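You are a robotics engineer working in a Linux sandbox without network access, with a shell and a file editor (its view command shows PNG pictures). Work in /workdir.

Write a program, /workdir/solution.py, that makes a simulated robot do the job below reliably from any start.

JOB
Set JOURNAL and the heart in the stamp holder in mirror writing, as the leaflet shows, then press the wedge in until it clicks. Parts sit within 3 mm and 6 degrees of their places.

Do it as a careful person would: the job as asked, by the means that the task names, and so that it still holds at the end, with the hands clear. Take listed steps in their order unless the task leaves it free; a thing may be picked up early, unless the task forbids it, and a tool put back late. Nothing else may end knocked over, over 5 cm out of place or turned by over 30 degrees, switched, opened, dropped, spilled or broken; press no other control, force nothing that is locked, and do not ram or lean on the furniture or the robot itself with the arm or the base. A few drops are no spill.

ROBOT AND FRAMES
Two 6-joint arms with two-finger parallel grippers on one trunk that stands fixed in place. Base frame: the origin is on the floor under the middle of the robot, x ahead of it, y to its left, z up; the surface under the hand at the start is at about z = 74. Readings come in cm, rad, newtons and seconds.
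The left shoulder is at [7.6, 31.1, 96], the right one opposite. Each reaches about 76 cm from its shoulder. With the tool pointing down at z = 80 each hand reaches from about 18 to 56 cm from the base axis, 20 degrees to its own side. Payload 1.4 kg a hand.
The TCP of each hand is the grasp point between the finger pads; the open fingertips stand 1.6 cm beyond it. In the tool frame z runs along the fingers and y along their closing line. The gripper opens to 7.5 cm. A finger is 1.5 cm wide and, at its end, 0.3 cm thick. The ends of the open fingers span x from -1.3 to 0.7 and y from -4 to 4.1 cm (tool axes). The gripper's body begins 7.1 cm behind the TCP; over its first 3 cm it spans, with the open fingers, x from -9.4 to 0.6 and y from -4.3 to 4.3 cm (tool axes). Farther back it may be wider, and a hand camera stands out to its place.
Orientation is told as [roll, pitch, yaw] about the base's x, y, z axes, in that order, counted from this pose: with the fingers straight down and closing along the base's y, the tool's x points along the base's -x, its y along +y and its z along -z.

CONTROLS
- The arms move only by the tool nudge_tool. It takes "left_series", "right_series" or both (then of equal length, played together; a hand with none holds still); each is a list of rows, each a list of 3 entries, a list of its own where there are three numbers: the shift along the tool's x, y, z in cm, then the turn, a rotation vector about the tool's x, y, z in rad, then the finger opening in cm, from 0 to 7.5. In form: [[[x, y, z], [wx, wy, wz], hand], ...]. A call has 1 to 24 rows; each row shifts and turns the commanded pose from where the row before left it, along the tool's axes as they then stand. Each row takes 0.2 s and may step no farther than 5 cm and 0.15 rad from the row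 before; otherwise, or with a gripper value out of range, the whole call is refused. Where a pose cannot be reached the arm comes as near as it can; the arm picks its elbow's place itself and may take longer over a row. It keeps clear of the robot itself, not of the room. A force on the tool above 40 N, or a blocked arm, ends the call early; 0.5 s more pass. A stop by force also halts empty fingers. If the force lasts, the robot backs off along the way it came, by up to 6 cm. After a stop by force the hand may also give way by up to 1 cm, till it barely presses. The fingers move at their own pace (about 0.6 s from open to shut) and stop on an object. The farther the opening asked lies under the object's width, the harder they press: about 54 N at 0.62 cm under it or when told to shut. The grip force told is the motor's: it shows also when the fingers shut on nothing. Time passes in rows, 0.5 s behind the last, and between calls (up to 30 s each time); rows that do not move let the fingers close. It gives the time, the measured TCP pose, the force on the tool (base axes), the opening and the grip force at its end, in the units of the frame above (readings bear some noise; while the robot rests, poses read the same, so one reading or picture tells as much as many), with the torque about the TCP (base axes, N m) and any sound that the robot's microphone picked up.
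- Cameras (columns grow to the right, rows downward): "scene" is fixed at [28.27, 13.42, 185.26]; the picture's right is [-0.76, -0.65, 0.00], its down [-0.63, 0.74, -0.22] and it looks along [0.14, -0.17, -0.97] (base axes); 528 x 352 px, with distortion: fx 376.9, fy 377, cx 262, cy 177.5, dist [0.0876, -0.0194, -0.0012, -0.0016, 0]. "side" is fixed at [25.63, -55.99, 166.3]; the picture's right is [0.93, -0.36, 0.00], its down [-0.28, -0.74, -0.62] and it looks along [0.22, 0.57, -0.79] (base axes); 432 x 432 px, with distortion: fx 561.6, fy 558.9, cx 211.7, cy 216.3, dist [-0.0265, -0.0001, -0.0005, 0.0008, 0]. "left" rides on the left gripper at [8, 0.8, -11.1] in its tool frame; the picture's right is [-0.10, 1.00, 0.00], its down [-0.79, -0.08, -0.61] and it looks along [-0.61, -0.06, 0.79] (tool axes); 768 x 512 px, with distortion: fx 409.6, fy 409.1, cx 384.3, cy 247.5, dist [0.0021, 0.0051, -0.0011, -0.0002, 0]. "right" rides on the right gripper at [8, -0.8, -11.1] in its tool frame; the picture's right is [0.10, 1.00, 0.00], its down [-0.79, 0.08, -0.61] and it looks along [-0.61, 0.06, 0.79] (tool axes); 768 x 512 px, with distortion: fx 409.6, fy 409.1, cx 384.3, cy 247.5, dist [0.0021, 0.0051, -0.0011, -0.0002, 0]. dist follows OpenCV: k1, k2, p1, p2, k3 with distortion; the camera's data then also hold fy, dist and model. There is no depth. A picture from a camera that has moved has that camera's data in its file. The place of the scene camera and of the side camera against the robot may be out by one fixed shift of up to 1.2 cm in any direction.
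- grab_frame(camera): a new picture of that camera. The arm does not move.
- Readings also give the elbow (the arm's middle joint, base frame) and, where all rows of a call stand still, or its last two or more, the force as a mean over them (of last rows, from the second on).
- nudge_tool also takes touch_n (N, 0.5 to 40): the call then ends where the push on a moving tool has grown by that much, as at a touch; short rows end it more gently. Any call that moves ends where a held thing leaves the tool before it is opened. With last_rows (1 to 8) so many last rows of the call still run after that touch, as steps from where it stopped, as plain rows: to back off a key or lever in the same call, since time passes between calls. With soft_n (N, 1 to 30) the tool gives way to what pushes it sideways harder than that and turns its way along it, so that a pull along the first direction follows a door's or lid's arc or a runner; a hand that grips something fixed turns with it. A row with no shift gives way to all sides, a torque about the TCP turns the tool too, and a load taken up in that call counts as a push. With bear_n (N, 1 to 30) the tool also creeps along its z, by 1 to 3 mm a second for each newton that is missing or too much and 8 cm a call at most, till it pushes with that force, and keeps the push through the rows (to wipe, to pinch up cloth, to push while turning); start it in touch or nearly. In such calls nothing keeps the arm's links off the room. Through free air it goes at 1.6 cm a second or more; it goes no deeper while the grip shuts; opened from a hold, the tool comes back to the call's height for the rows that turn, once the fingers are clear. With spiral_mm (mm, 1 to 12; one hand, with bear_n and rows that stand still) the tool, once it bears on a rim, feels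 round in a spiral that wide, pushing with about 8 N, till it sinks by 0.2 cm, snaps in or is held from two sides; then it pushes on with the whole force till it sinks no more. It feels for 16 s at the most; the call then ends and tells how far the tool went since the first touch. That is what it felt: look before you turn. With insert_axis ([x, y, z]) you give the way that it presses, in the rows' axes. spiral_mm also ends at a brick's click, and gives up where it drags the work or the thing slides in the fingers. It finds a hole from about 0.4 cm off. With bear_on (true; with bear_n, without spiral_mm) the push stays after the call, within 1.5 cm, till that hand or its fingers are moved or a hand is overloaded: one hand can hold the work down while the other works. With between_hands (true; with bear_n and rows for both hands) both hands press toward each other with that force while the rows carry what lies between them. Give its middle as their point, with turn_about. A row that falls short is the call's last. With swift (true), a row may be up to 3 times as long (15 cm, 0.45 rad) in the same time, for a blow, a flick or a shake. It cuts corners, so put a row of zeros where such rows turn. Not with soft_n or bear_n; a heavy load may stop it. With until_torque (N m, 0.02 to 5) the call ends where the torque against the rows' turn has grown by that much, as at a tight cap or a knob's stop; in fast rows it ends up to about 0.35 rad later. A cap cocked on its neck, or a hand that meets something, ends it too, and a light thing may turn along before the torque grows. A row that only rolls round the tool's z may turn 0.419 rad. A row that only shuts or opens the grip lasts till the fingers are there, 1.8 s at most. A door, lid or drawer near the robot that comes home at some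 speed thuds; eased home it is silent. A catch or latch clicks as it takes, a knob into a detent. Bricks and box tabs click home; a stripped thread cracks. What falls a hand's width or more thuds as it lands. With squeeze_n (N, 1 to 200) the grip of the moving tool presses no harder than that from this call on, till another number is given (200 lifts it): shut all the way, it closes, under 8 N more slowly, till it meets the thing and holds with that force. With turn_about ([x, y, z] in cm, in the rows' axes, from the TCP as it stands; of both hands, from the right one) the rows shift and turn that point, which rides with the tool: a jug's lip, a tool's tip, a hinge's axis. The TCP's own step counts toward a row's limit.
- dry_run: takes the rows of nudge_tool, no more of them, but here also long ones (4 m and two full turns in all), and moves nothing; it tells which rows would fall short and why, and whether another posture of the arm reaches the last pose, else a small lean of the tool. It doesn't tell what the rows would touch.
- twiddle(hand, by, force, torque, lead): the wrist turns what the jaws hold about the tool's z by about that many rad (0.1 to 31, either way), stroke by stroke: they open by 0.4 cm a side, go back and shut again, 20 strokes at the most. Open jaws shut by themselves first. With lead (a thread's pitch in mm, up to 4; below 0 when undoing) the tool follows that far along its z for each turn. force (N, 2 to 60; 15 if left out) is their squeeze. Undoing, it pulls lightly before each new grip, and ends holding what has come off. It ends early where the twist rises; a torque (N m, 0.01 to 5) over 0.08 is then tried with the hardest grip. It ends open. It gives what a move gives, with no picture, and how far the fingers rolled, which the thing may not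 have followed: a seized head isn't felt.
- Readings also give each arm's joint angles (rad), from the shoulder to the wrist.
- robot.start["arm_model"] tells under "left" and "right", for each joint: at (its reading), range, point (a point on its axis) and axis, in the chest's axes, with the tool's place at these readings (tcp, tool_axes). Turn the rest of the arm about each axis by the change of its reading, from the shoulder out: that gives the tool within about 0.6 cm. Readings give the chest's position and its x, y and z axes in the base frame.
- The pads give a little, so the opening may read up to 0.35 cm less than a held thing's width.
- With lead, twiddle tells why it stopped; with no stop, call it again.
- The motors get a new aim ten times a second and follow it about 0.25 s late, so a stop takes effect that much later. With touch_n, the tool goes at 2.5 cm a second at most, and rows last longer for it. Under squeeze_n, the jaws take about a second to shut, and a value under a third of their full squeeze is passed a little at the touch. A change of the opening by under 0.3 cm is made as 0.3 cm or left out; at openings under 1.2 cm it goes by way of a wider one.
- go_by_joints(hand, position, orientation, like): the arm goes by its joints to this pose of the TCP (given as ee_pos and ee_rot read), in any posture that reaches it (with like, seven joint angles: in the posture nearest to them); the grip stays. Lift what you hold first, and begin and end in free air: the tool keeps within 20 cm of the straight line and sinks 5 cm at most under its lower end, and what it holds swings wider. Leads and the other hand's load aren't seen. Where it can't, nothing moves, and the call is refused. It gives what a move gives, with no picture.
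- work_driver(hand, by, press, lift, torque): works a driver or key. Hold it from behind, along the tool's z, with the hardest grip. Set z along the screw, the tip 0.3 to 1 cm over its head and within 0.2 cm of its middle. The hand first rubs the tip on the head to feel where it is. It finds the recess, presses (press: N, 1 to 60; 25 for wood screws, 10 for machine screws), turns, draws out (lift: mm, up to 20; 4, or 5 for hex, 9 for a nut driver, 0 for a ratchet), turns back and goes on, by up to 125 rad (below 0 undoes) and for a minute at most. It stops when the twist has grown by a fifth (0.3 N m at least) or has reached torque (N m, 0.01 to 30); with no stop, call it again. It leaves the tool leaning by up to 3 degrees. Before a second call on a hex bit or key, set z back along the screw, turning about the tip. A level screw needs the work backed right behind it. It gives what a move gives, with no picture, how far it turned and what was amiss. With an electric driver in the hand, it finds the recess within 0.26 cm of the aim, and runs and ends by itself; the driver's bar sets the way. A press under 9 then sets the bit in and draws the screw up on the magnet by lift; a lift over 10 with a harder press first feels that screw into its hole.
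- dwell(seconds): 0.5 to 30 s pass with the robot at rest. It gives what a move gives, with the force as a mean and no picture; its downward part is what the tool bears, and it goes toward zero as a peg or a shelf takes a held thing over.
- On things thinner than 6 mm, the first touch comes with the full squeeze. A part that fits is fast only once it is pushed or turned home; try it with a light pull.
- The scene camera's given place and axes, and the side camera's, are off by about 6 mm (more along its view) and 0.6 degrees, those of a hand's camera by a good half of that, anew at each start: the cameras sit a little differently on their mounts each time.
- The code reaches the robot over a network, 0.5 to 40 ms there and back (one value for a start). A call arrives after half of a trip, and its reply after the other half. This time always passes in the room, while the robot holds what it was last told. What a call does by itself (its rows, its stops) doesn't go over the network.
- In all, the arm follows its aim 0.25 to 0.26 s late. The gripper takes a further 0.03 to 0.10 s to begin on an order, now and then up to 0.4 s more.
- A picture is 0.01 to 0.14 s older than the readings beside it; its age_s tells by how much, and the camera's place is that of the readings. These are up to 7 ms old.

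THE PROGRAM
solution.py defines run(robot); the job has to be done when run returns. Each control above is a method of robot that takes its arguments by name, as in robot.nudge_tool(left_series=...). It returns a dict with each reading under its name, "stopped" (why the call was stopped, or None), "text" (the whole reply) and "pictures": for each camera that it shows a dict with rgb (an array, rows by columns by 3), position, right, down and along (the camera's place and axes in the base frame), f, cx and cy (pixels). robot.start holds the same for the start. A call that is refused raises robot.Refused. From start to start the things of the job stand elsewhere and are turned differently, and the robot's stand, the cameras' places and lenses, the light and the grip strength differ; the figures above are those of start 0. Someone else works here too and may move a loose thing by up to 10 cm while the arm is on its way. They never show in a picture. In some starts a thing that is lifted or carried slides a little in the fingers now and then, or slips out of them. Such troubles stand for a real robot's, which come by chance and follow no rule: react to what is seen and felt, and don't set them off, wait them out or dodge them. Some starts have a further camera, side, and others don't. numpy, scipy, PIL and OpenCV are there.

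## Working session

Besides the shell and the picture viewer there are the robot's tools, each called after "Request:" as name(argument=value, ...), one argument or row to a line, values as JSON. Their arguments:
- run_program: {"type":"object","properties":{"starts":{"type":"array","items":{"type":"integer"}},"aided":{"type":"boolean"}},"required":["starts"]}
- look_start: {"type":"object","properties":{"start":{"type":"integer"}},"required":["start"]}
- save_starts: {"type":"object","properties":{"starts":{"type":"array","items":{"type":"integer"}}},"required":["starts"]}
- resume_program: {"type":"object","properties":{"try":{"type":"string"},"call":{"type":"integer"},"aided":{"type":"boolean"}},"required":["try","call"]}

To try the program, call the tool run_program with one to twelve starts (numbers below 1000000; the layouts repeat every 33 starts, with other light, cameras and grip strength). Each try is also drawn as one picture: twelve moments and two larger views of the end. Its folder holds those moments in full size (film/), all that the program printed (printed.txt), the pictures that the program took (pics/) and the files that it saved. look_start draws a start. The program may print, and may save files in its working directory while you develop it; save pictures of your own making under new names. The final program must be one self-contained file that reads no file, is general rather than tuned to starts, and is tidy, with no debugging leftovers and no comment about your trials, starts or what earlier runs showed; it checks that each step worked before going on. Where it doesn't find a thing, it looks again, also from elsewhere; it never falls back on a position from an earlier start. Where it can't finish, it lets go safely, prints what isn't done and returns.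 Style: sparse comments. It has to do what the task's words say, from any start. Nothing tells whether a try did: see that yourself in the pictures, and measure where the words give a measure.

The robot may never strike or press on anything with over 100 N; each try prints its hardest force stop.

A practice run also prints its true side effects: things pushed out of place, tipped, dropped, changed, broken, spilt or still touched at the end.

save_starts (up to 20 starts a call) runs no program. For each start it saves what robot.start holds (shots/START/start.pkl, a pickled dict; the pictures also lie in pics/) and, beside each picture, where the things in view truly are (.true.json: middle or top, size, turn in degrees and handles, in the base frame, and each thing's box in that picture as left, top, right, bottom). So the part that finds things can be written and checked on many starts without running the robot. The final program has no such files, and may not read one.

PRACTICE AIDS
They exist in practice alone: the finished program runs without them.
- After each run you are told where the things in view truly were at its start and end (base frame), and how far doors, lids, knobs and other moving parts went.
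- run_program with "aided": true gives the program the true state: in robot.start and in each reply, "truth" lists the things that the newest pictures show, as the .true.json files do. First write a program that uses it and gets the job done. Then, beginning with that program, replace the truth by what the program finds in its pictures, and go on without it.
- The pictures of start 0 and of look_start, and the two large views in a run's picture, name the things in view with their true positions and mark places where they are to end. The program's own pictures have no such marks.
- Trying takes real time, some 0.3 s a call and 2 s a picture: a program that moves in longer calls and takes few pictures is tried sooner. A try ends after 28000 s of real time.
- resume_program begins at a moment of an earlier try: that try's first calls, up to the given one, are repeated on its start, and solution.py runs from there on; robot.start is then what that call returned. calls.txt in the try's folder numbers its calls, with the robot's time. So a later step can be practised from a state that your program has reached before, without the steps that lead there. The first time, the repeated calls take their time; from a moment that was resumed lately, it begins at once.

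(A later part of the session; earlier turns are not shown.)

```bash
cd /workdir && cat src/p3.py src/p4.py
```

```text
class Arm:
    """One arm. 'Read' poses are the motors'; true poses have the estimated errors added."""
    DOUBT = np.array([0.02, 0.02, 0.025, 0.04, 0.04, 0.04, 1.0, 1.0, 1.0])
    WOBBLE = np.array([0.05, 0.05, 0.05, 0.003, 0.003, 0.003])
    PLAY = np.array([2.7, 8.5, 5.0, 5.0, 4.0, 3.8]) / 1000
    STIFFNESS = np.array([80, 80, 80, 10, 10, 10]) * 100.0

    def __init__(self, robot, side):
        self.robot, self.side = robot, side
        self.sign = 1 if side == 'left' else -1
        self.base = np.array([6.0, 30.0 * self.sign, 96.0])
        self.errors, self.play = np.zeros(15), self.PLAY
        self.held = self.grip = self.release = None
        self.parked = self.calibrated = self.carries = self.clicked = False
        self.note(robot.start)
        self.command, self.order = self.read, min(7.5, self.opening)
        picture = Picture(robot.start['pictures'][side])
        self.tint, self.mount = picture.tint, invert(self.read) @ picture.pose
        self.calibrate(picture)

    def note(self, reply):
        self.reply, sign = reply, self.sign
        swing, shoulder, _, elbow, wrist, side, roll = reply[self.side + '_joint angles']
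        self.joints = np.array([-sign * swing, shoulder, elbow, wrist, sign * (side - np.pi / 2),
                                -sign * roll])
        self.read = forward(self.base, self.joints)
        self.opening = reply[self.side + '_opening']
        self.clicked |= bool(re.search('heard:.*(snap|click)', reply['text']))
        if 'heard' in reply['text']: dbg('HEARD', re.findall('heard.*', reply['text']))  #D

    def calibrate(self, picture):
        """Finds how the camera sits from the outlines of the fingers."""
        edges = []
        for side in (-1, 1):
            line = (FINGER + (0, self.opening / 2, 0)) * (1, side, 1)
            edges += [(a, b)[::side] for a, b in zip(line, line[1:])]
        edges = apply(invert(self.mount), edges)
        picture.pose = np.eye(4)
        fit = Fit(picture, np.eye(4), variances(0.4, 0.4, 0.4, 0.004, 0.004, 0.004))
        bright = picture.rgb.sum(2) / np.float32(1.7)
        for reach in (22, 14, 8, 4, 3, 2, 2):
            fit.step(bright, *sample(apply(fit.pose, edges), 0.25), reach)
        self.calibrated = fit.quality > 0.7
        if self.calibrated:
            self.mount = self.mount @ invert(fit.pose)

    def pose(self, errors=None):
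        errors = self.errors if errors is None else errors
        T = forward(self.base + errors[6:9], self.joints + errors[:6])
        return T @ frame(errors[9:12], errors[12:])

    def solve(self, T):
        T = T @ invert(frame(self.errors[9:12], self.errors[12:]))
        return backward(self.base + self.errors[6:9], T) - self.errors[:6]

    def leeway(self, T):
        """How far the joints stay from their limits at this true pose."""
        joints = self.solve(T)
        return min((joints - LOW).min(), (HIGH - joints).min())

    def lowest(self, T):
        points = [BULK] + [(FINGER + (0, self.opening / 2, 0)) * (1, side, 1) for side in (-1, 1)]
        if self.held:
            points.append(apply(invert(self.grip), self.held.corners))
        return apply(T, np.vstack(points))[:, 2].min()

    def picture(self):
        data = self.robot.grab_frame(camera=self.side)['pictures'][self.side]
        picture = Picture(data, self.tint)
        if not self.calibrated and not self.held:
            self.calibrate(picture)
        self.mask(picture)
        return picture

    def mask(self, picture):
        picture.pose = self.mount
        heel = [[0.65, 0, -1.05], [-3, 0.1, -1.05]]
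        root = [[x, y, -6] for x in (0.65, -6) for y in (0.1, 2.5)]
        for part in (np.r_[FINGER[1:6], heel], np.r_[FINGER[[0, 5, 6]], heel, root]):
            for side in (-1, 1):
                picture.cover((part + (0, self.opening / 2, 0)) * (1, side, 1), 3)
        picture.cover(np.array([[0.7, y, z] for y in (-7, 7) for z in (-5.7, -9)]))
        picture.pose = self.pose() @ self.mount

    def send(self, path, **options):
        """Runs through read poses; tells whether the arm got to the end."""
        self.parked = False
        rows = []
        for goal in path:
            start, way = self.command, offset(goal, self.command)
            count = int(max(np.linalg.norm(way[:3]) / 4.5, np.linalg.norm(way[3:]) / 0.14)) + 1
            for k in range(1, count + 1):
                target = displaced(start, way * k / count)
                row = invert(self.command) @ target
                rows.append([row[:3, 3].tolist(), rotvec(row).tolist(), float(self.order)])
                self.command = self.command @ frame(*rows[-1][:2])
        for first in range(0, len(rows), 24):
            self.note(self.robot.nudge_tool(**{self.side + '_series': rows[first:first + 24]},
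                                            **options))
            if self.reply['stopped'] or 'out of reach' in self.reply['text']:
                dbg('STOP', self.reply['stopped'], self.reply['text'][:300])
                self.command = self.read
                return False
        return True

    def follow(self, poses, free=True, **options):
        """Runs through true poses, each joint told ahead by what its friction holds it back."""
        joints = [self.joints] + [np.clip(self.solve(T), LOW - 0.03, HIGH + 0.03) for T in poses]
        ways = [np.clip((joints[k] - joints[max(0, k - 4)]) / 0.002, -1, 1) for k in range(len(joints))]
        path = [forward(self.base, q + self.play * way) for q, way in zip(joints[1:], ways[1:])]
        if not self.send(path, **options):
            return False
        if free:
            short = joints[-1] - self.joints
            small = np.clip(short, -0.005, 0.005)
            self.command = forward(self.base, backward(self.base, self.command) - 0.9 * short + 0.55 * small)
            self.play = np.clip(self.play + 0.08 * ways[-1] * small, 0.3 * self.PLAY, 2.5 * self.PLAY)
        return True

    def line(self, T, pace=1.0, free=True, **options):
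        """Goes straight to a true pose, by about pace cm a row and slower at the end."""
        start = self.pose()
        way = offset(T, start)
        count = int(np.linalg.norm(way[:3]) / pace) + 1
        parts = list((np.arange(count) + 1) / count)
        if count > 1:
            parts.insert(-1, 1 - 0.3 / count)
        return self.follow([displaced(start, way * part) for part in parts], free, **options)

    def settle(self, T, within, tries=4):
        """Corrects until the tool is that near T, along the tool's axes."""
        for left in range(tries, -1, -1):
            if (np.abs((invert(T) @ self.pose())[:3, 3]) < within).all():
                return True
            if not left or not self.line(T):
                return False

    def bear(self, T, forces):
        """Presses straight down with the fingertips at a true pose, with each force in turn."""
        joints = self.solve(T)
        heights = [apply(forward(self.base, joints + 1e-3 * e), (0, 0, TIP))[2] for e in np.eye(7, 6)]
        levers = (np.array(heights[:6]) - heights[6]) / 1e-3
        return self.send([forward(self.base, joints - force * levers / self.STIFFNESS) for force in forces])

    def lifted(self, T):
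        T = raised(T, max(0.0, SAFE - self.lowest(T)))
        inward = np.append(self.base[:2] - T[:2, 3], 0)
        for _ in range(30):
            if self.solve(T)[2] > LOW[2]:
                break
            T = displaced(T, 0.4 * inward / np.linalg.norm(inward))
        return T

    def travel(self, T):
        """Goes to a true pose over everything that stands on the table."""
        for _ in range(3):
            start, over = self.lifted(self.pose()), self.lifted(T)
            path = []
            if start[2, 3] - self.pose()[2, 3] > 0.5:
                way = offset(start, self.pose())
                path = [displaced(self.pose(), way * k) for k in (0.3, 0.65, 1, 1)]
            a, b = self.solve(start), self.solve(over)
            way = offset(over, start)
            count = int(max(np.linalg.norm(way[:3]) / 3, np.abs(b - a).max() / 0.1)) + 2
            for k in range(1, count + 1):
                joints = a + (b - a) * k / count + self.errors[:6]
                path.append(self.lifted(forward(self.base + self.errors[6:9], joints)))
            way = offset(T, over)
            path += [displaced(over, way * k) for k in (0, 0.4, 0.75, 1) if way[2] < -0.3 or k == 1]
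            held = self.held
            if self.follow(path) and np.abs(offset(T, self.pose())[:3]).max() < 1.5:
                return True
            if held and not self.holds():
                return False
        return False

    def fingers(self, opening):
        self.order = opening
        self.send([self.command])
        for _ in range(3):
            if opening == 0 or abs(self.opening - opening) < 0.35:
                break
            self.send([self.command])

    def holds(self):
        return self.order == 0 and self.opening > 0.5

    def park(self):
        if not self.parked:
            self.parked = self.travel(frame((24, 48 * self.sign, 92)) @ DOWN)


class Belief:
    """Kalman filter over the errors of both arms and the poses of the resting things."""
    LOOSE = variances(20, 20, 0.03, 0.003, 0.003, 1.0)

    def __init__(self, arms, things):
        self.arms, self.things = arms, things
        self.slot = {arm: np.arange(15) + 15 * k for k, arm in enumerate(arms)}
        self.slot.update({thing: np.arange(6) + 30 + 6 * k for k, thing in enumerate(things)})
        self.cover = np.eye(30 + 6 * len(things))
        for arm in arms:
            self.reset(self.slot[arm], variances(*arm.DOUBT, *arm.WOBBLE))

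    def reset(self, slot, cover):
        self.cover[slot] = self.cover[:, slot] = 0
        self.cover[np.ix_(slot, slot)] = cover

    def loosen(self, thing, pose):
        thing.pose = pose
        self.reset(self.slot[thing], self.LOOSE)

    def age(self, arm):
        slot = self.slot[arm]
        arm.errors[9:] = 0
        self.reset(slot[9:], variances(*arm.WOBBLE))
        self.cover[slot[:9], slot[:9]] += (0.012 * arm.DOUBT) ** 2

    @staticmethod
    def slopes(arm, errors):
        """How the tool shifts (at the base's origin) and turns with each error."""
        back = invert(arm.pose(errors))
        return np.array([offset(arm.pose(errors + 1e-3 * e) @ back, np.eye(4)) / 1e-3
                         for e in np.eye(15)]).T

    @staticmethod
    def at(slopes, place):
        return np.vstack([slopes[:3] + np.cross(slopes[3:].T, place).T, slopes[3:]])

    def doubt(self, arm, slopes, place):
        """Covariance of a resting thing's pose as this arm's camera would see it."""
        A = self.at(slopes, place)
        return (A @ self.cover[np.ix_(self.slot[arm], self.slot[arm])] @ A.T
                + variances(1, 1, 0.05, 0.005, 0.005, 0.2))

    def vagueness(self, thing, arm):
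        """How ill the thing's place on the table is known from this arm's tool, in cm."""
        H = np.zeros((6, len(self.cover)))
        H[:, self.slot[arm]] = self.at(self.slopes(arm, arm.errors), thing.pose[:3, 3])
        H[:, self.slot[thing]] = -np.eye(6)
        return np.sqrt(np.trace((H @ self.cover @ H.T)[:2, :2]))

    def update(self, arm, sightings):
        """Takes (thing, pose in the tool frame, covariance, pose if it has been moved)."""
        def terms(thing, seen, slopes, change):
            T = arm.pose(arm.errors + change[self.slot[arm]]) @ seen
            H = np.zeros((6, len(change)))
            H[:, self.slot[arm]] = self.at(slopes, T[:3, 3])
            H[:, self.slot[thing]] = -np.eye(6)
            return offset(T, displaced(thing.pose, change[self.slot[thing]])), H

        def surprise(thing, seen, noise):
            gap, H = terms(thing, seen, slopes, change)
            return gap @ np.linalg.solve(H @ self.cover @ H.T + noise, gap)

        change = np.zeros(len(self.cover))
        slopes = self.slopes(arm, arm.errors)
        taken = []
        for thing, seen, noise, resting in sightings:
            if (thing.pose is None or abs(thing.pose[2, 3] - resting[2, 3]) > 0.25
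                    or surprise(thing, seen, noise) > 25):
                self.loosen(thing, resting)
            if surprise(thing, seen, noise) < 40:
                taken.append((thing, seen, noise))
        if not taken:
            return
        noise = np.zeros((6 * len(taken),) * 2)
        for k, sighting in enumerate(taken):
            noise[6 * k:6 * k + 6, 6 * k:6 * k + 6] = sighting[2]
        for _ in range(3):
            slopes = self.slopes(arm, arm.errors + change[self.slot[arm]])
            gaps, H = map(np.concatenate, zip(*[terms(thing, seen, slopes, change)
                                                for thing, seen, _ in taken]))
            gain = np.linalg.solve(H @ self.cover @ H.T + noise, H @ self.cover).T
            change = gain @ (H @ change - gaps)
        keep = np.eye(len(change)) - gain @ H
        self.cover = keep @ self.cover @ keep.T + gain @ noise @ gain.T
        for each in self.arms:
            each.errors = each.errors + change[self.slot[each]]
        for thing in self.things:
            if thing.pose is not None:
                thing.pose = displaced(thing.pose, change[self.slot[thing]])


class Scene:
    """What the cameras have shown: the things, the free table and the arms' errors."""
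    GRID = 2

    def __init__(self, robot, arms):
        self.robot, self.reader = robot, Reader()
        self.things = make_things()
        self.holder, self.wedge = self.things['holder'], self.things['wedge']
        self.belief = Belief(arms, list(self.things.values()))
        self.free = np.zeros(((ZONE[1] - ZONE[0]) * self.GRID).astype(int)[::-1], np.float32)
        self.clock = 0

    def fresh(self, thing):
        return thing.seen == self.clock

    def note_free(self, picture, weight, reach):
        rows, columns = np.indices(self.free.shape) / self.GRID
        x, y = ZONE[0] - picture.pose[:2, 3]
        shown = picture.plan(~picture.covered, TABLE, self.GRID) > 0.99
        shown &= np.hypot(columns + x, rows + y) < reach
        blue = picture.plan(blur(picture.blue, 1.5), TABLE, self.GRID)
        self.free += weight * shown * (blue - self.free)

    def overview(self):
        """Places and areas of the brown and dark patches that the fixed camera shows."""
        picture = Picture(self.robot.grab_frame(camera='scene')['pictures']['scene'])
        self.note_free(picture, 0.9, 200)
        dark = picture.light < -1.0
        marks = picture.plan((picture.warmth > 0.55) | dark, TRAY + 1.5, 4) > 0.5
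        return [(place, area) for place, area in blobs(marks, 4)
                if 0.8 < area < 130 and place[0] < ZONE[1, 0] - 3]

    def look(self, arm):
        self.clock += 1
        self.belief.age(arm)
        picture = arm.picture()
        slopes = self.belief.slopes(arm, arm.errors)
        if arm.held:
            self.inspect(arm, picture)

        def attempt(guess):
            return Fit(picture, guess, self.belief.doubt(arm, slopes, guess[:3, 3]))

        def learn(fits):
            sightings = []
            for thing, fit in fits.items():
                if fit:
                    pose, noise = fit.measurement(thing)
                    turn = offset(fit.pose, fit.guess) * (1, 1, 0, 0, 0, 1)
                    sightings.append((thing, invert(arm.pose()) @ pose, noise, displaced(fit.guess, turn)))
                    thing.seen, thing.seat = self.clock, None
            self.belief.update(arm, sightings)
            picture.pose = arm.pose() @ arm.mount
            self.note.update(fits)  #D

        self.note = {}  #D
        if arm.held is not self.holder:
            learn({self.holder: self.find_holder(picture, attempt)})
        fits = self.find_blocks(picture, attempt, arm)
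        if self.wedge.seat is not None and self.fresh(self.holder):
            self.check_wedge(picture)
        if arm.held is not self.wedge and self.wedge.seat is None:
            fits[self.wedge] = self.find_wedge(picture, attempt)
        learn(fits)
        for thing in self.seated():
            thing.pose = self.holder.pose @ thing.seat
        dbg(' look', arm.side, ' '.join(f'{t.name[:2]}{f.quality:.1f}' for t, f in self.note.items() if f), ' '.join(f'{t.name}@{t.seat[0, 3]:.2f},{t.seat[1, 3]:.2f}' for t in self.seated() if self.fresh(t)), 'w', arm.errors[9:12])
        self.note_free(picture, 0.5, 32)
        return picture

    def room(self, moved):
        """Distance of each table cell from whatever is in the way of the thing that is moved."""
        free = np.uint8(self.free > 0.5)
        free = cv2.morphologyEx(free, cv2.MORPH_CLOSE, np.ones((3, 3), np.uint8))
        for thing in sorted(self.things.values(), key=lambda thing: thing is not moved):
            if thing.pose is not None and thing.seat is None:
                cells = (apply(thing.pose, thing.corners)[:, :2] - ZONE[0]) * self.GRID
                hull = cv2.convexHull(cells.round().astype(np.int32))
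                cv2.fillConvexPoly(free, hull, int(thing is moved))
                if thing is moved:
                    cv2.polylines(free, [hull], True, 1, 3 * self.GRID)
        free[:, 0] = free[:, -1] = free[0] = free[-1] = 0
        return cv2.distanceTransform(free, cv2.DIST_L2, 5) / self.GRID

    def seated(self):
        return [thing for thing in self.things.values() if thing.seat is not None]

    def inspect(self, arm, picture):
        """Measures how the held thing sits in the fingers and hides it from other searches."""
        thing, tool = arm.held, arm.pose()
        pose, axis = tool @ invert(arm.grip), tool[:3, 1]
        # Just gripped, it may sit anywhere along the jaws; once lifted, it can only sink or swing.
        slide = np.array([0, 0, -1]) if arm.carries else np.cross(axis, (0, 0, 1))
        doubt = variances(0.2, 0.2, 0.1, 0.04, 0.04, 0.02)
        if thing is not self.holder and pose[2, 2] > 0.7:
            shifts = np.arange(-0.2 if arm.carries else -0.8, 0.8, 0.03)
            scores = [max(picture.likeness(thing, displaced(pose, shift * slide + aside * axis))
                          for aside in (-0.05, 0, 0.05)) for shift in shifts]
            dbg('  like', max(scores), shifts[np.argmax(scores)], scores[np.abs(shifts).argmin()])
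            if max(scores) > 0.55:
                pose = displaced(pose, shifts[np.argmax(scores)] * slide)
            swing = np.r_[np.cross(axis, -thing.size[2] * pose[:3, 2]), axis]
            doubt = 0.06 ** 2 * np.outer(swing, swing) + variances(0.03, 0.03, 0.01, 0.004, 0.004, 0.004)
            fit = Fit(picture, pose, doubt)
            fits = [fit.moved(displaced(pose, turn * swing)).edges(thing, (3, 2, 2)) for turn in (0, -0.1, 0.1)]
            fit = max(fits, key=lambda fit: fit.quality + 0.12 * (fit is fits[0]))
        else:
            fit = Fit(picture, pose, doubt).edges(thing, (6, 3, 2))
        dbg('  hand', thing.name, fit.quality, fit.count, offset(invert(tool) @ fit.pose, invert(arm.grip)))
        arm.grip = invert(fit.pose if fit.quality > 0.55 else pose) @ tool
        arm.carries = True
        picture.cover(apply(tool @ invert(arm.grip), thing.corners), 2)

    def find_holder(self, picture, attempt):
        holder = self.holder
        cool = np.float32(200 * np.clip(0.7 - picture.warmth, 0, 0.5))

        def guesses():
            if holder.pose is not None:
                yield holder.pose
            yield from spot_holder(picture)

        def inside(pose):
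            return [(thing, pose @ thing.seat) for thing in self.seated()]

        for guess in guesses():
            fit = attempt(guess)
            for reach in (18, 9, 4):
                fit.outline(holder, cool, (reach,), inside(fit.pose))
            if fit.quality < 0.25:
                continue
            for shifts in ([(0, y, 0) for y in (0, -0.3, 0.3)], [(x, 0, 0) for x in (0, -0.25, 0.25, -0.5, 0.5)]):
                poses = [fit.pose @ frame(shift) for shift in shifts]
                fit = max((fit.moved(pose).edges(holder, (3, 2, 2), inside(pose)) for pose in poses),
                          key=lambda fit: fit.quality)
            ends = fit.agree[np.abs(fit.along @ fit.pose[:3, 1]) > 1]
            spots = apply(fit.pose, [[x, y, RIM] for x in (7.5, 7.9) for y in (-0.6, 0, 0.6)])
            spots = spots[fit.visible(spots, inside(fit.pose))]
            red = len(spots) < 3 or picture.share(picture.red, spots) > 0.4
            if fit.count > 10: dbg('   holder', fit.quality, fit.count, 'ends', ends.sum(), len(ends), red)  #D
            if fit.quality > 0.5 and fit.count > 35 and red and (len(ends) < 8 or ends.mean() > 0.5):
                return fit
        return None

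    def tray_heading(self, place, poses):
        """The way that the blocks around a place are turned."""
        near = [(np.linalg.norm(T[:2, 3] - place), heading(T)) for T in poses if T[2, 2] > 0.9]
        near = [np.exp(1j * yaw) / (4 + gap) for gap, yaw in near if gap < 14]
        return np.angle(sum(near)) if near else None

    def support(self, picture, place):
        """Height of what a thing at this place stands on."""
        turns = np.linspace(0, 2 * np.pi, 24, endpoint=False)
        around = np.c_[place + 2.2 * np.c_[np.cos(turns), np.sin(turns)], np.full(24, TABLE)]
        return TABLE if picture.share(picture.blue, around) > 0.4 else TRAY

    def find_blocks(self, picture, attempt, arm):
        """Fits of the blocks that stand loose; those in the holder get their seats."""
        holder, eye, height = self.holder, picture.pose[:3, 3], TRAY + FACE
        located = self.fresh(holder) and self.belief.vagueness(holder, arm) < 0.25
        faces = self.reader.read(picture, height)
        plain = [flat(*place, 0, yaw) for name, place, yaw, _ in faces if name not in 'ONS']
        fits = {}
        for name, place, yaw, _ in faces:
            thing, ray = self.things[name], np.append(place, height) - eye
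            if thing is arm.held or (thing.seat is not None and not located):
                continue
            if name in 'ONS':
                known = thing.pose is not None and thing.pose[2, 2] > 0.9
                usual = heading(thing.pose) if known else self.tray_heading(place, plain)
                if usual is None:
                    continue
                yaw += np.pi * (abs(wrap(yaw - usual)) > np.pi / 2)
            if located:
                origin, way = apply(invert(holder.pose), eye), ray @ holder.pose[:3, :3]
                x, y, _ = origin + way * (FLOOR + FACE - origin[2]) / way[2]
                if abs(x) < SLOT_END and abs(y) < HALF_WIDTH:
                    thing.seat, thing.seen = flat(x, y, FLOOR, yaw - heading(holder.pose)), self.clock
                    continue
            foot = self.support(picture, place)
            place = (eye + ray * (foot + FACE - eye[2]) / ray[2])[:2]
            fit = attempt(flat(*place, foot, yaw)).edges(thing, (3, 2, 2))
            if fit.quality > 0.5 and fit.count > 25:
                fits[thing] = fit
        return fits

    def check_wedge(self, picture):
        """Looks whether the wedge's grey top is where it was set."""
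        top = [[x, y, 2.3] for x in (-0.35, 0, 0.35) for y in (-0.5, 0, 0.5)]
        top = apply(self.holder.pose @ self.wedge.seat, top)
        if picture.shows(top).sum() > 5:
            dbg('   wedge top', picture.share((picture.warmth < 0.55) & (picture.light < -0.3), top))
            if picture.share((picture.warmth < 0.55) & (picture.light < -0.3), top) > 0.5:
                self.wedge.seen = self.clock
            else:
                self.wedge.seat = None

    def find_wedge(self, picture, attempt):
        wedge = self.wedge
        bright = np.float32(150 * np.exp(np.minimum(picture.light, 0.2)))
        best = None
        for place in spot_wedge(picture):
            foot = self.support(picture, place)
            for yaw in np.arange(6) * np.pi / 6:
                fit = attempt(flat(*place, foot, yaw)).outline(wedge, bright, (6, 3, 2, 2))
                fit.score = fit.quality - 0.01 * fit.strain()
                if fit.quality > 0.7 and fit.count > 25 and (best is None or fit.score > best.score):
                    best = fit
        if best and wedge.pose is not None and best.pose[:2, 0] @ wedge.pose[:2, 0] < 0:
            best.pose, best.guess = (T @ flat(0, 0, 0, np.pi) for T in (best.pose, best.guess))
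        return best
```

```bash
cd /workdir && cat src/p5.py
```

```text
class Grip:
    """A way to hold a thing: the tool's pose in the thing's frame and the jaws' openings."""

    def __init__(self, arm, tool, span, cost, turn=0.0):
        self.arm, self.tool, self.span, self.cost = arm, tool, span, cost
        self.turn = flat(0, 0, 0, turn)
        self.opening = None


def leaning(yaw, tilt, pad):
    """Tool pose with the middle of the pads at a point; a positive tilt lowers the camera."""
    return (flat(*pad, yaw) @ DOWN @ frame(turn=(0, -tilt, 0))) @ frame(-PAD)


def finger_points(opening):
    return np.array([[x, side * (opening / 2 + y), z]
                     for z, back, thick in ((TIP, -0.47, 0.28), (1.0, -1.1, 0.4), (0.3, -1.7, 0.52),
                                            (-0.6, -2.5, 0.68), (-1.7, -3.5, 1.0))
                     for x in np.linspace(back, 0.62, 5) for y in (0, thick) for side in (-1, 1)])


class Job:
    STANDOFF = frame((-0.8, 0, -7.2))

    def __init__(self, robot):
        self.robot = robot
        self.arms = [Arm(robot, side) for side in ('left', 'right')]
        self.scene = Scene(robot, self.arms)
        self.things, self.holder, self.wedge = self.scene.things, self.scene.holder, self.scene.wedge
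        self.locked = False

    def use(self, arm):
        for other in self.arms:
            if other is not arm:
                other.park()

    def nearer(self, place):
        return min(self.arms, key=lambda arm: np.linalg.norm(arm.base[:2] - place[:2]))

    def view(self, arm, place, distance=23, roll=None):
        """Looks down on a place as steeply as the arm can."""
        point = np.append(place[:2], TRAY + 1.5)
        azimuth = np.arctan2(*(point - arm.base)[1::-1])
        ray = np.array([-0.39, 0, 0.92])
        options = []
        for yaw, lean, pitch, more in itertools.product(
                np.arange(-4, 5) * 0.4, (0, 0.2, 0.4, 0.6), (-0.2, 0, 0.2), (0, 4, 9, 15)):
            T = (frame(turn=(0, 0, azimuth)) @ frame(turn=(0, -lean, 0)) @ flat(0, 0, 0, yaw)
                 @ DOWN @ frame(turn=(0, pitch, 0)))
            T[:3, 3] = point - T[:3, :3] @ (arm.mount[:3, 3] + (distance + more) * ray)
            if arm.leeway(T) > 0.1 and T[0, 3] > 22 and arm.lowest(T) > SAFE + 1.5:
                turn = 0.1 * np.abs(arm.solve(T) - arm.joints).max() if roll is None else abs(yaw - roll)
                options.append((np.arccos(-T[2, :3] @ ray) ** 2 + 0.04 * more + 0.4 * turn, T))
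        if options:
            self.use(arm)
            arm.order = arm.order if arm.held else 7.5
            arm.travel(min(options, key=lambda option: option[0])[1])
            self.scene.look(arm)

    def survey(self):
        """Looks at each tray from several sides, which also shows the arms' errors."""
        for arm in self.arms:
            arm.park()
        marks = self.scene.overview()
        dbg('marks', [(p.round(), round(a)) for p, a in marks])
        for arm in self.arms:
            small = [place for place, area in marks if area < 25 and self.nearer(place) is arm]
            middle = np.median(small, axis=0) if len(small) > 2 else np.array([49, 23 * arm.sign])
            for roll in (0, 1.2 * arm.sign, -1.2 * arm.sign):
                self.view(arm, middle, 25, roll)
                known = [thing.pose[:2, 3] for thing in self.things.values()
                         if thing is not self.holder and thing.pose is not None
                         and np.linalg.norm(thing.pose[:2, 3] - middle) < 17]
                if known:
                    middle = np.mean(known, axis=0)

    def find(self, thing):
        """Looks for a thing where it was, then at unexplained patches, then all over."""
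        def places():
            if thing.pose is not None:
                yield thing.middle()[:2], 22
            for arm in self.arms:
                arm.park()
            others = [other.middle()[:2] for other in self.things.values()
                      if other is not thing and other.pose is not None]
            size = 70 if thing is self.holder else 5
            for place, area in sorted(self.scene.overview(), key=lambda m: abs(np.log(m[1] / size)))[:20]:
                if size / 6 < area < size * 6 and all(np.linalg.norm(place - p) > 2.5 for p in others):
                    yield place, 22
            for y, x in itertools.product((34, 17, 0, -17, -34), (30, 47, 64)):
                yield np.array([x, y]), 27

        for place, distance in places():
            dbg('find', thing.name, place)
            for roll in (None, 1.2, -1.2)[:3 if distance < 25 else 1]:
                self.view(self.nearer(place), place, distance, roll)
                if self.scene.fresh(thing):
                    return
        raise Failure(f'cannot find the {thing.name}')

    def clear(self, T, opening, thing):
        """Whether the hand at this pose stays off the table and the other things."""
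        if apply(T, BULK)[:, 2].min() < TRAY + 2.9:
            return False
        points = apply(T, finger_points(opening))
        for other in self.things.values():
            if other is not thing and other.pose is not None:
                local = apply(invert(other.pose), points)[:, None]
                gap = np.maximum(other.boxes[:, 0] - local, local - other.boxes[:, 1]).max(2)
                if gap.min() < 0.15:
                    return False
        return True

    def usable(self, grip, thing, pose):
        """Whether the grip can be made or undone with the thing at this pose."""
        T, arm = pose @ grip.tool, grip.arm
        if min(arm.leeway(P) for P in (T, raised(T, 2.5), T @ self.STANDOFF)) < 0.03:
            return None
        for play in (1.6, 1.1, 0.7):
            if self.clear(T, grip.span + play, thing):
                return grip.span + play
        return None

    def setting_grips(self, thing):
        """Upright grips that leave the side towards the red end free of the fingers."""
        width, _, top = thing.size
        for arm, turn in itertools.product(self.arms, (0, np.pi)[:1 + (thing is self.wedge)]):
            for yaw, back in ((0, 1.2), (np.pi, 0.8)):
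                tool = flat(width / 2 - back, 0, max(top - 1.1, 1.3) + TIP, yaw) @ DOWN
                yield Grip(arm, flat(0, 0, 0, turn) @ tool, DEPTH, 0.2 * (yaw == 0), turn)

    def moving_grips(self, thing, pose):
        """Any firm grips, leaning ones too."""
        tilts = (0, 0.2, 0.35, 0.5, 0.6, 0.68, 0.74, 0.8)
        for arm, tilt, turn in itertools.product(self.arms, tilts, (0, np.pi)):
            if thing is self.holder:
                for x in (0, -2.5, 2.5, -5, 5, -7.2, 7.2):
                    yield Grip(arm, leaning(turn, tilt, (x, 0, 1.45)), 2 * HALF_WIDTH,
                               tilt + abs(x) / 12)
                for x in (-7.6, 7.6) if tilt > 0.45 else ():
                    tool = leaning(turn + np.pi / 2, tilt, (x, 0, 0))
                    tip = apply(tool, (0.6, 0, TIP))
                    yield Grip(arm, displaced(tool, (0, -tip[1], RIM - 0.72 - tip[2])),
                               HALF_LENGTH - SLOT_END, tilt + 2)
            else:
                for across, span in ((0, DEPTH), (np.pi / 2, thing.size[0])):
                    yield Grip(arm, leaning(turn + across, tilt, (0, 0, thing.size[2] - 0.7)), span, tilt)

    def choose(self, thing, pose, grips):
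        """The usable ones of these grips, the easiest first."""
        usable = []
        for grip in grips:
            grip.opening = self.usable(grip, thing, pose)
            if grip.opening:
                leeway = grip.arm.leeway(pose @ grip.tool)
                grip.cost += max(0, 0.25 - leeway) + 0.5 * (grip.span + 1.6 - grip.opening)
                grip.cost += 0.1 * (grip.arm is not self.nearer(pose[:3, 3]))
                usable.append(grip)
        return sorted(usable, key=lambda grip: grip.cost)

    def fits(self, thing, pose, room, margin):
        line = np.linspace(-1, 1, 9)[:, None] * (max(0, thing.size[0] - thing.size[1]) / 2, 0, 0)
        return read_plan(room, Scene.GRID, apply(pose, line)).min() > margin

    def resting_places(self, thing, near):
        """Free poses on the table, those near a given place first."""
        room = self.scene.room(thing)
        spots = np.array(list(itertools.product(np.arange(25, 56, 2.0), np.arange(-42, 43, 2.0))))
        free = read_plan(room, Scene.GRID, spots)
        cost = np.linalg.norm(spots - near[:2], axis=1) - 3 * np.minimum(free, 6)
        for spot in [spots[k] for k in np.argsort(cost) if free[k] > 3.4][:120]:
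            poses = [flat(*spot, TABLE, yaw) for yaw in np.arange(24) * np.pi / 12]
            yield [pose for pose in poses if self.fits(thing, pose, room, 3.4)]

    def detour(self, thing, near, onward):
        """A grip and a resting place from which the thing can be taken in a better way."""
        grips = self.choose(thing, thing.pose, self.moving_grips(thing, thing.pose))
        for grip in grips[:12]:
            for poses in self.resting_places(thing, near):
                options = []
                for pose in poses:
                    if self.usable(grip, thing, pose):
                        then = onward(pose)
                        if then:
                            leeway = min(grip.arm.leeway(pose @ grip.tool), 0.4)
                            turn = abs(grip.arm.solve(pose @ grip.tool)[5]
                                       - grip.arm.solve(thing.pose @ grip.tool)[5])
                            options.append((then.cost - leeway + 0.05 * turn, pose))
                if options:
                    return grip, min(options, key=lambda option: option[0])[1]
        raise Failure(f'cannot get hold of the {thing.name}')

    def pick(self, thing, grip):
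        """Takes the thing; false if it is not where it was expected or was missed."""
        arm, scene = grip.arm, self.scene
        expected = thing.pose
        dbg('PICK', thing.name, arm.side, thing.pose[:3, 3], heading(thing.pose), 'tilt', np.arccos(-grip.tool[2, 2]), 'span', grip.span, 'at', grip.tool[:3, 3])
        self.use(arm)
        arm.order = min(7.5, grip.span + 3.2)
        arm.travel(thing.pose @ grip.tool @ self.STANDOFF)
        scene.look(arm)
        if not scene.fresh(thing):
            self.find(thing)
            return False
        moved = offset(thing.pose, expected)
        if (np.linalg.norm(moved[:3]) > 1.5 or np.linalg.norm(moved[3:]) > 0.2
                or arm.leeway(thing.pose @ grip.tool) < 0):
            return False
        T = thing.pose @ grip.tool
        arm.order = grip.opening
        near = T @ frame((0.3, 0, -2.3))
        arm.line(near, 1.5)
        arm.settle(near, (0.2, 0.15, 0.3), 3)
        if not arm.line(T, 0.7, False):
            return False
        if np.linalg.norm(offset(T, arm.pose())[:3]) > 0.6:
            dbg(' blocked', (invert(T) @ arm.pose())[:3, 3])
            arm.line(T @ self.STANDOFF, 1.5)
            return False
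        arm.settle(T, (0.12, 0.15, 0.12), 3)
        dbg(' at grip', (invert(T) @ arm.pose())[:3, 3])
        before = arm.pose()
        arm.fingers(0)
        dbg(' shut', arm.opening, (invert(T) @ arm.pose())[:3, 3])
        scene.belief.loosen(thing, thing.pose)
        if abs(arm.opening - grip.span + 0.1) > 0.3:
            arm.fingers(grip.opening)
            arm.line(T @ self.STANDOFF, 1.5)
            return False
        # The jaws centre the thing and square it; along them it stays where it was.
        slip = offset(invert(before) @ thing.pose, invert(grip.tool)) * (1, 0, 1, 0, 1, 0)
        centre = invert(before) @ T
        slip[[0, 2]] = centre[[0, 2], 3]
        arm.held, arm.grip = thing, invert(frame(slip[:3], slip[3:]) @ invert(grip.tool))
        arm.release, arm.carries, thing.seat = grip.opening, False, None
        scene.look(arm)
        return True

    def lost(self, arm):
        """Notes where a thing has left the fingers, if it has."""
        if arm.held is None:
            return True
        if arm.holds():
            return False
        thing = arm.held
        place = thing.middle(arm.pose() @ invert(arm.grip))
        print(f'the {thing.name} slipped out of the fingers')
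        self.scene.belief.loosen(thing, flat(*place[:2], TABLE, heading(arm.pose() @ invert(arm.grip))))
        arm.held = None
        self.find(thing)
        return True

    def let_go(self, arm):
        thing = arm.held
        pose = arm.pose() @ invert(arm.grip)
        arm.fingers(arm.release)
        arm.held = None
        return thing, pose

    def put(self, arm, pose):
        """Sets the held thing down on the table."""
        dbg('PUT', arm.held.name, pose[:3, 3], heading(pose))
        arm.travel(raised(pose @ arm.grip, 2.2))
        if self.lost(arm):
            return
        self.scene.look(arm)
        T = raised(pose @ arm.grip, 0.05)
        arm.line(T, 0.6, False)
        arm.settle(T, (0.3, 0.3, 0.15), 1)
        if self.lost(arm):
            return
        thing, held = self.let_go(arm)
        self.scene.belief.loosen(thing, flat(*held[:2, 3], TABLE, heading(held)))
        arm.line(arm.pose() @ frame((0, 0, -2.5)), 0.8)
        arm.order = min(7.5, arm.order + 1.6)
        arm.line(T @ self.STANDOFF, 1.5)
        self.scene.look(arm)
        if not self.scene.fresh(thing):
            self.find(thing)

    def workable(self, pose):
        """Whether both hands can stand upright over the whole slot."""
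        return all(arm.leeway(pose @ flat(x, 0, z, yaw) @ DOWN) > 0.15
                   for arm, yaw in zip(self.arms, (0, np.pi)) for x in (-7, 7) for z in (4, 9))

    def bring_holder(self):
        holder = self.holder

        def direct(pose, grips):
            options = [(grip.cost + 0.3 * max(0, 0.3 - grip.arm.leeway(goal @ grip.tool)) + cost, grip, goal)
                       for grip in self.choose(holder, pose, grips)[:25] for cost, goal in goals
                       if self.usable(grip, holder, goal)]
            return min(options, key=lambda option: option[0])[1:] if options else (None, None)

        def onward(pose):
            return direct(pose, [grip for grip in self.moving_grips(holder, pose) if grip.cost == 0])[0]

        for _ in range(9):
            if holder.pose is None:
                self.find(holder)
            if self.workable(holder.pose):
                return
            room = self.scene.room(holder)
            goals = [(0.05 * np.hypot(x - 28, y) + abs(turn), flat(x, y, TABLE, turn - np.pi / 2))
                     for x in np.arange(24, 46, 2) for y in np.arange(-9, 10, 3) for turn in (-0.2, 0, 0.2)]
            goals = [(cost, goal) for cost, goal in sorted(goals, key=lambda goal: goal[0])
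                     if self.fits(holder, goal, room, 3.6) and self.workable(goal)][:5]
            if not goals:
                raise Failure('no room for the holder within reach')
            grip, goal = direct(holder.pose, self.moving_grips(holder, holder.pose))
            if grip is None or grip.cost > 2:
                first = self.detour(holder, goals[0][1][:3, 3], onward)
                if grip is None or first[0].cost < grip.cost - 1:
                    grip, goal = first
            if self.pick(holder, grip):
                self.put(grip.arm, goal)
        raise Failure('cannot bring the holder within reach')

    def seat_for(self, thing):
        """The thing's place in the holder's frame."""
        before = LINE[:LINE.index(thing.name)] if thing is not self.wedge else LINE
        end = SLOT_END - sum(WIDTHS[name] for name in before)
        x = (end - SLOT_END) / 2 if thing is self.wedge else end - thing.size[0] / 2
        return frame((x, 0, FLOOR))

    def sits(self, thing):
        if thing.seat is None:
            return False
        wrong = offset(thing.seat, self.seat_for(thing))
        return abs(wrong[0]) < 0.6 and np.linalg.norm(wrong[3:]) < 0.3

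    def set_piece(self, thing):
        def direct(pose):
            goal = self.holder.pose @ self.seat_for(thing)
            for grip in self.choose(thing, pose, self.setting_grips(thing)):
                T = goal @ grip.turn @ grip.tool
                if min(grip.arm.leeway(raised(T, z)) for z in (0, 5)) > 0.05:
                    return grip
            return None

        for _ in range(10):
            if thing.pose is None:
                self.find(thing)
            if self.sits(thing):
                return
            self.bring_holder()
            grip = direct(thing.pose)
            if grip:
                if self.pick(thing, grip):
                    self.insert(thing, grip)
            else:
                near = 0.4 * thing.pose[:3, 3] + 0.6 * self.holder.pose[:3, 3]
                grip, rest = self.detour(thing, near, direct)
                if self.pick(thing, grip):
                    self.put(grip.arm, rest)
        raise Failure(f'cannot set the {thing.name}')

    def insert(self, thing, grip):
        """Lowers the held piece into the slot, slides it up to the others and lets go."""
        scene, holder, arm = self.scene, self.holder, grip.arm
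        home = self.seat_for(thing)[0, 3]

        def tool(x, height):
            return holder.pose @ frame((x, 0, height)) @ grip.turn @ arm.grip

        def standing():
            return (invert(holder.pose) @ arm.pose() @ invert(arm.grip))[:3, 3]

        def lower(x, height, pace):
            arm.line(tool(x, height), pace, False)
            dbg('  lower', height, standing() - (x, 0, height), arm.reply[arm.side + '_wrist_force'])
            return standing()[2] < height + 0.27 and arm.holds()

        for _ in range(5):
            # From here the end of the holder on the camera's side is in the picture.
            held = grip.turn @ arm.grip
            scene.belief.loosen(holder, holder.pose)
            arm.travel(tool(np.sign(held[0, 0]) * 3.6 - held[0, 3], RIM + 2.6))
            if self.lost(arm):
                return
            scene.look(arm)
            dbg('INSERT', thing.name, standing(), scene.belief.vagueness(holder, arm))
            if not scene.fresh(holder) or scene.belief.vagueness(holder, arm) > 0.3:
                self.find(holder)
                continue
            if min(arm.leeway(tool(home, z)) for z in (FLOOR, RIM + 2)) < 0:
                return self.set_aside(arm)
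            front = min([SLOT_END] + [other.seat[0, 3] - other.size[0] / 2 for other in scene.seated()])
            x = max(front - thing.size[0] / 2 - 0.9, (front - SLOT_END) / 2)
            arm.line(tool(x, RIM + 2.0), 1.5)
            arm.settle(tool(x, RIM + 2.0), (0.12, 0.15, 0.3), 3)
            if lower(x, RIM + 0.65, 0.4):
                scene.look(arm)
                dbg('  hover', standing() - (x, 0, 0))
                arm.line(tool(x, RIM + 0.3), 0.2)
                arm.settle(tool(x, RIM + 0.25), (0.15, 0.06, 0.3), 3)
                if any(lower(x, RIM - 0.45, 0.25) for _ in range(3)):
                    break
            if self.lost(arm):
                return
        else:
            raise Failure(f'the {thing.name} does not go into the slot')
        depth = max(FLOOR + 0.1, RIM + 0.25 - (arm.grip[2, 3] - TIP))
        lower(x, depth, 0.3)
        for _ in range(3 * (thing is not self.wedge)):
            arm.line(tool(home + 0.12, depth), 0.25, False)
            if standing()[0] > home:
                break
        dbg('  slid', standing() - (home, 0, 0), arm.reply[arm.side + '_wrist_force'])
        if self.lost(arm):
            return
        self.let_go(arm)
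        thing.seat = frame((home, 0, FLOOR))
        scene.belief.loosen(holder, holder.pose)
        T = arm.pose()
        arm.line(raised(T, 1.6), 0.6)
        arm.order = 5.5
        arm.line(T @ self.STANDOFF, 1.5)
        scene.look(arm)
        if not scene.fresh(thing):
            self.find(thing)

    def press(self):
        """Presses on the wedge with shut fingers until it clicks."""
        scene, holder = self.scene, self.holder
        seat = self.seat_for(self.wedge)

        def tool(yaw, height):
            return holder.pose @ flat(seat[0, 3] - 0.2, 0, height + TIP, yaw) @ DOWN @ frame((-0.06, 0, 0))

        arm, yaw = max(itertools.product(self.arms, (np.pi / 2, -np.pi / 2)),
                       key=lambda way: min(way[0].leeway(tool(way[1], 3)), 0.3) + 0.01 * way[0].sign)
        self.use(arm)
        arm.order, arm.clicked = 0, False
        scene.belief.loosen(holder, holder.pose)
        arm.travel(tool(yaw, 6.0))
        scene.look(arm)
        if not scene.fresh(holder) or scene.belief.vagueness(holder, arm) > 0.3:
            self.find(holder)
            return False
        if self.wedge.seat is None or arm.leeway(tool(yaw, 3)) < 0:
            return False
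        arm.line(tool(yaw, 4.1), 0.6)
        arm.settle(tool(yaw, 4.1), (0.15, 0.08, 0.2))
        arm.line(tool(yaw, 3.35), 0.3, False)
        for force in range(12, 41, 4):
            if not arm.bear(tool(yaw, 3.2), np.arange(2 if force == 12 else force - 2, force + 1, 2)):
                break
            dbg('  press', force, apply(invert(holder.pose) @ arm.pose(), (0.06, 0, TIP)), arm.reply[arm.side + '_wrist_force'], arm.clicked)
            if arm.clicked:
                arm.bear(tool(yaw, 3.2), np.linspace(force, 0, 6))
                break
        arm.line(tool(yaw, 6.0), 0.7)
        return arm.clicked

    def work(self):
        self.survey()
        for _ in range(4):
            for name in LINE + ['wedge']:
                self.set_piece(self.things[name])
            if self.press():
                self.locked = True
                break
        self.view(self.nearer(self.holder.pose[:3, 3]), self.holder.pose[:3, 3], 20)

    def undone(self):
        steps = [f'set the {name}' for name in LINE + ['wedge'] if not self.sits(self.things[name])]
        return steps + ['press the wedge in'] * (not self.locked)

    def set_aside(self, arm):
        """Puts what the hand holds on a free part of the table."""
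        thing = arm.held
        for poses in self.resting_places(thing, arm.pose()[:3, 3]):
            pose = max(poses, key=lambda pose: arm.leeway(pose @ arm.grip), default=None)
            if pose is not None and arm.leeway(pose @ arm.grip) > 0.05:
                return self.put(arm, pose)

    def withdraw(self):
        for arm in self.arms:
            if arm.held:
                with contextlib.suppress(Failure):
                    self.set_aside(arm)
            arm.park()


def run(robot):
    job = Job(robot)
    try:
        job.work()
    except (Failure, robot.Refused) as trouble:
        print('stopped:', trouble)
    job.withdraw()
    print('not done: ' + ', '.join(job.undone()) if job.undone() else 'done')
```

```bash
cd /workdir && cat dev/build.py dev/shim.py dev/sn.py dev/plan.py dev/ed.py; cat tmp/w.py; ls runs | tail -20; ls dev
```

```text
import sys,re
src=''.join(open(f'/workdir/src/p{k}.py').read() for k in (1,2,3,4,5))
open('/workdir/tmp/lib.py','w').write(src+open('/workdir/dev/shim.py').read())
if 'final' in sys.argv: out=''.join(l for l in src.splitlines(True) if not re.match(r'\s*dbg\(',l) and not l.rstrip().endswith('#D'))
else: out=src+open('/workdir/dev/shim.py').read()+(open(sys.argv[1]).read() if len(sys.argv)>1 else '')
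compile(out,'solution.py','exec');open('/workdir/solution.py','w').write(out);print(len(out.splitlines()),'lines')


import pickle as _pk, traceback as _tb, time as _tm
np.set_printoptions(suppress=True, precision=2, linewidth=200)
_LOG = []; _OUT = []
def dbg(*a):
    _OUT.append(f'{len(_LOG)-1:3d} ' + ' '.join(f'{x:.2f}' if isinstance(x, (float, np.floating)) else str(x) for x in a))
    if _ECHO: print(_OUT[-1])
_ECHO = False
class _Rec:
    def __init__(s, r):
        s._r = r; s.start = r.start; s.Refused = r.Refused; _LOG.append(('start', {}, s._slim(r.start)))
    def _slim(s, x):
        x = dict(x)
        if x.get('pictures'): x['pictures'] = {k: {a: b for a, b in v.items() if a != 'rgb'} for k, v in x['pictures'].items()}
        return x
    def __getattr__(s, n):
        def f(**k):
            x = getattr(s._r, n)(**k); _LOG.append((n, k, s._slim(x))); return x
        return f
_run = run
def run(robot):
    t0 = _tm.time()
    try: _run(_Rec(robot))
    except Exception: print(_tb.format_exc()[-1200:])
    _pk.dump(_LOG, open('log.pkl', 'wb')); open('dbg.txt', 'w').write('\n'.join(_OUT) + '\n')
    print('calls', len(_LOG), 'real', round(_tm.time() - t0))
_init0 = _Rec.__init__
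def _init(s, r):
    _init0(s, r)
    if 'left' not in (r.start.get('pictures') or {}) or 'right' not in r.start['pictures']:
        s.start = dict(r.dwell(seconds=0.5)); s.start['pictures'] = {c: r.grab_frame(camera=c)['pictures'][c] for c in ('left', 'right')}
_Rec.__init__ = _init
_SNAP = {}
_look0 = Scene.look
def _look(s, arm, *a, **k):
    _SNAP[len(_LOG)] = dict(side=arm.side, clock=s.clock, cover=s.belief.cover.astype(np.float32),
        arms=[{n: (getattr(getattr(x, n), 'name', None) if n == 'held' else copy.copy(getattr(x, n))) for n in vars(x) if n not in ('robot', 'reply')} for x in s.belief.arms],
        things={n: {m: getattr(t, m) for m in vars(t) if m not in ('edges', 'boxes', 'corners', 'size', 'name')} for n, t in s.things.items()})
    return _look0(s, arm, *a, **k)
Scene.look = _look
_run1 = run
def run(robot):
    _run1(robot); _pk.dump(_SNAP, open('snap.pkl', 'wb'))
def restore(robot, folder, idx):
    """A Job in the state just before the picture of call idx."""
    snap = _pk.load(open(folder + '/snap.pkl', 'rb'))[idx]
    job = Job(robot)
    job.scene.clock, job.scene.belief.cover = snap['clock'], snap['cover'].astype(float)
    for n, d in snap['things'].items(): vars(job.things[n]).update(d)
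    for arm, d in zip(job.arms, snap['arms']):
        vars(arm).update(d); arm.held = job.things.get(d['held'])
    return job, job.arms[snap['side'] == 'right']
"""python dev/sn.py RUN idx[:x0,y0,x1,y1],... zoom cols : redo recorded looks from their snapshots with the current lib"""
import sys; sys.path[:0]=['/workdir/dev','/workdir/tmp']
from replay import *
import lib,copy
def opened(run):
    F=Fake(run); F.snap=pickle.load(open(F.d+'/snap.pkl','rb')); F.job=lib.Job(F); return F
def redo(F,i):
    job,snap=F.job,F.snap[i]
    job.scene.clock,job.scene.belief.cover=snap['clock'],snap['cover'].astype(float)
    for n,d in snap['things'].items(): vars(job.things[n]).update(copy.deepcopy(d))
    for arm,d in zip(job.arms,snap['arms']): arm.carries=True; vars(arm).update(copy.deepcopy(d)); arm.held=job.things.get(d['held'])
    arm=job.arms[snap['side']=='right']; F.i=i-1; del lib._OUT[:]
    return arm,lib._look0(job.scene,arm)
if __name__=='__main__':
    z=float(sys.argv[1]); n=int(sys.argv[2]); ims=[]; Fs={}
    for a in sys.argv[3:]:
        r,i,*c=a.split(':'); F=Fs[r]=Fs.get(r) or opened(r); arm,p=redo(F,int(i))
        print('\n'.join(i+l[3:] for l in lib._OUT))
        items=[(t,t.pose) for t in F.job.things.values() if t.pose is not None and t is not arm.held]
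        if arm.held: items.append((arm.held,arm.pose()@lib.invert(arm.grip)))
        crop=[int(v) for v in c[0].split(',')] if c else (ims and crop or [0,0,768,512])
        im=overlay(lib,p,items,z=z); x0,y0,x1,y1=crop; im=im[int(y0*z):,int(x0*z):][:int((y1-y0)*z),:int((x1-x0)*z)].copy()
        cv2.putText(im,r+':'+i,(4,14),0,.5,(0,255,255)); ims.append(im)
    while len(ims)%n: ims.append(ims[0]*0)
    cv2.imwrite('/workdir/tmp/a.png',np.vstack([np.hstack(ims[i:i+n]) for i in range(0,len(ims),n)]))
"""offline: can every piece be taken in every layout? (truth poses)"""
import sys; sys.path[:0]=['/workdir/dev','/workdir/tmp']
import lib,pickle,json,glob,numpy as np,time
from lib import *
class R:
    Refused=KeyError
    def __init__(s,k): s.start=pickle.load(open(f'/workdir/shots/{k}/start.pkl','rb'))
    def grab_frame(s,camera): return s.start
def truth(k):
    out={}
    for f in glob.glob(f'/workdir/shots/{k}/pics/*.true.json'):
        for t in json.load(open(f))['things']:
            n=t['name']; n='holder' if 'holder' in n else 'wedge' if 'wedge' in n else 'heart' if 'heart' in n else n.split()[1].upper() if 'letter' in n else n
            out[n]=flat(*t['centre'][:2],t['foot_top_z'][0],np.radians(t['yaw']))
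    return out
def make(k):
    job=Job(R(k)); T=truth(k)
    for n,p in T.items():
        if n in job.things: job.things[n].pose=p
    job.scene.free[:]=1
    for n,p in T.items():
        if 'tray' in n:
            c=((apply(p,[[10,7,0],[-10,7,0],[-10,-7,0],[10,-7,0]])[:,:2]-ZONE[0])*2).round().astype(np.int32); cv2.fillConvexPoly(job.scene.free,c,0)
    return job
if __name__=='__main__':
  for k in map(int,sys.argv[1:]) if len(sys.argv)>1 else range(33):
    job=make(k); log=[]; t0=time.time()
    def pick(thing,grip):
        log.append(f'{thing.name[:2]}:{grip.arm.side[0]}{np.degrees(np.arccos(-grip.tool[2,2])):.0f}'+('e' if grip.span<1.21 and thing is job.holder else '')); grip.arm.held=thing; return True
    def put(arm,pose): arm.held.pose=pose; arm.held=None
    def insert(thing,grip): thing.seat=job.seat_for(thing); thing.pose=job.holder.pose@thing.seat; grip.arm.held=None; log[-1]=log[-1][-2]
    def find(thing): raise Failure('unknown')
    job.pick,job.put,job.insert,job.find=pick,put,insert,find
    for n in LINE+['wedge']:
        try: job.set_piece(job.things[n])
        except Failure as e: log.append(f'FAIL({n} {e})'); job.things[n].seat=job.seat_for(job.things[n])
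    print(k,' '.join(log),f'{time.time()-t0:.0f}s',flush=True)
def sub(k,old,new):
    p=f'/workdir/src/p{k}.py';s=open(p).read();assert s.count(old)==1,(k,s.count(old),old[:60]);open(p,'w').write(s.replace(old,new))
def span(k,a,b,new):
    p=f'/workdir/src/p{k}.py';s=open(p).read();assert s.count(a)==1,(k,s.count(a),a);i=s.index(a);j=s.index(b,i+1) if b else len(s);open(p,'w').write(s[:i]+new+s[j:])
import sys; sys.path[:0]=['/workdir/dev']
from sn import *
from lib import *
rows=[]
def fw(s,picture,attempt):
    w=s.wedge
    if w.pose is not None and picture.shows(apply(w.pose,w.corners)).all() and np.linalg.norm(w.pose[:3,3]-picture.pose[:3,3])<32:
        bright=np.float32(150*np.exp(np.minimum(picture.light,0.2)))
        res=[]
        for place in spot_wedge(picture):
            foot=s.support(picture,place)
            for yaw in np.arange(6)*np.pi/6:
                f=attempt(flat(*place,foot,yaw)).outline(w,bright,(6,3,2,2)); q=f.quality; st=f.strain(); l=picture.likeness(w,f.pose)
                g=f.moved(f.pose).edges(w,(2,2))
                err=np.linalg.norm(g.pose[:2,3]-w.pose[:2,3]); dy=abs(wrap(2*(heading(g.pose)-heading(w.pose))))/2
                res.append((err<0.5 and dy<0.15,q,g.quality,picture.likeness(w,g.pose),st,err))
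        good=[r for r in res if r[0]]; bad=[r for r in res if not r[0]]
        key=lambda r:r[1]+r[2]+r[3]
        print(cur,'n',len(res)//6,'good',np.array(max(good,key=key)[1:5]) if good else None,'bad',np.array(max(bad,key=key)[1:]) if bad else None)
    return None
lib.Scene.find_wedge=fw
for d in sorted(glob.glob('runs/01[56]*')):
    F=opened(d)
    for i in sorted(F.snap):
        W=F.snap[i]['things']['wedge']
        if W['pose'] is None or W['seat'] is not None or any(a['held']=='wedge' for a in F.snap[i]['arms']) or (d.endswith('19') and i>297) or F.snap[i]['side']=='left': continue
        cur=f'{d[5:]} {i}'; redo(F,i)
007_start8
008_start7
009_start7
010_start8
011_start8
012_start8
013_start8
014_start8
015_start1
015_start23
015_start29
015_start7
016_start0
016_start14
016_start15
016_start19
016_start2
016_start24
016_start25
016_start6
a1.py
a2.py
a3.py
a4.py
a5.py
a6.py
a7.py
build.py
core.py
dims.py
dims2.py
dims3.py
ed.py
err.py
ex1.py
ex2.py
ex3.py
ex4.py
exlib.py
f1.py
f2.py
f3.py
fing.py
glyphs.py
kin.py
looks.py
mont.py
ov.py
plan.py
plot.py
r.py
replay.py
shim.py
sn.py
t1.py
t2.py
t3.py
v1.py
```

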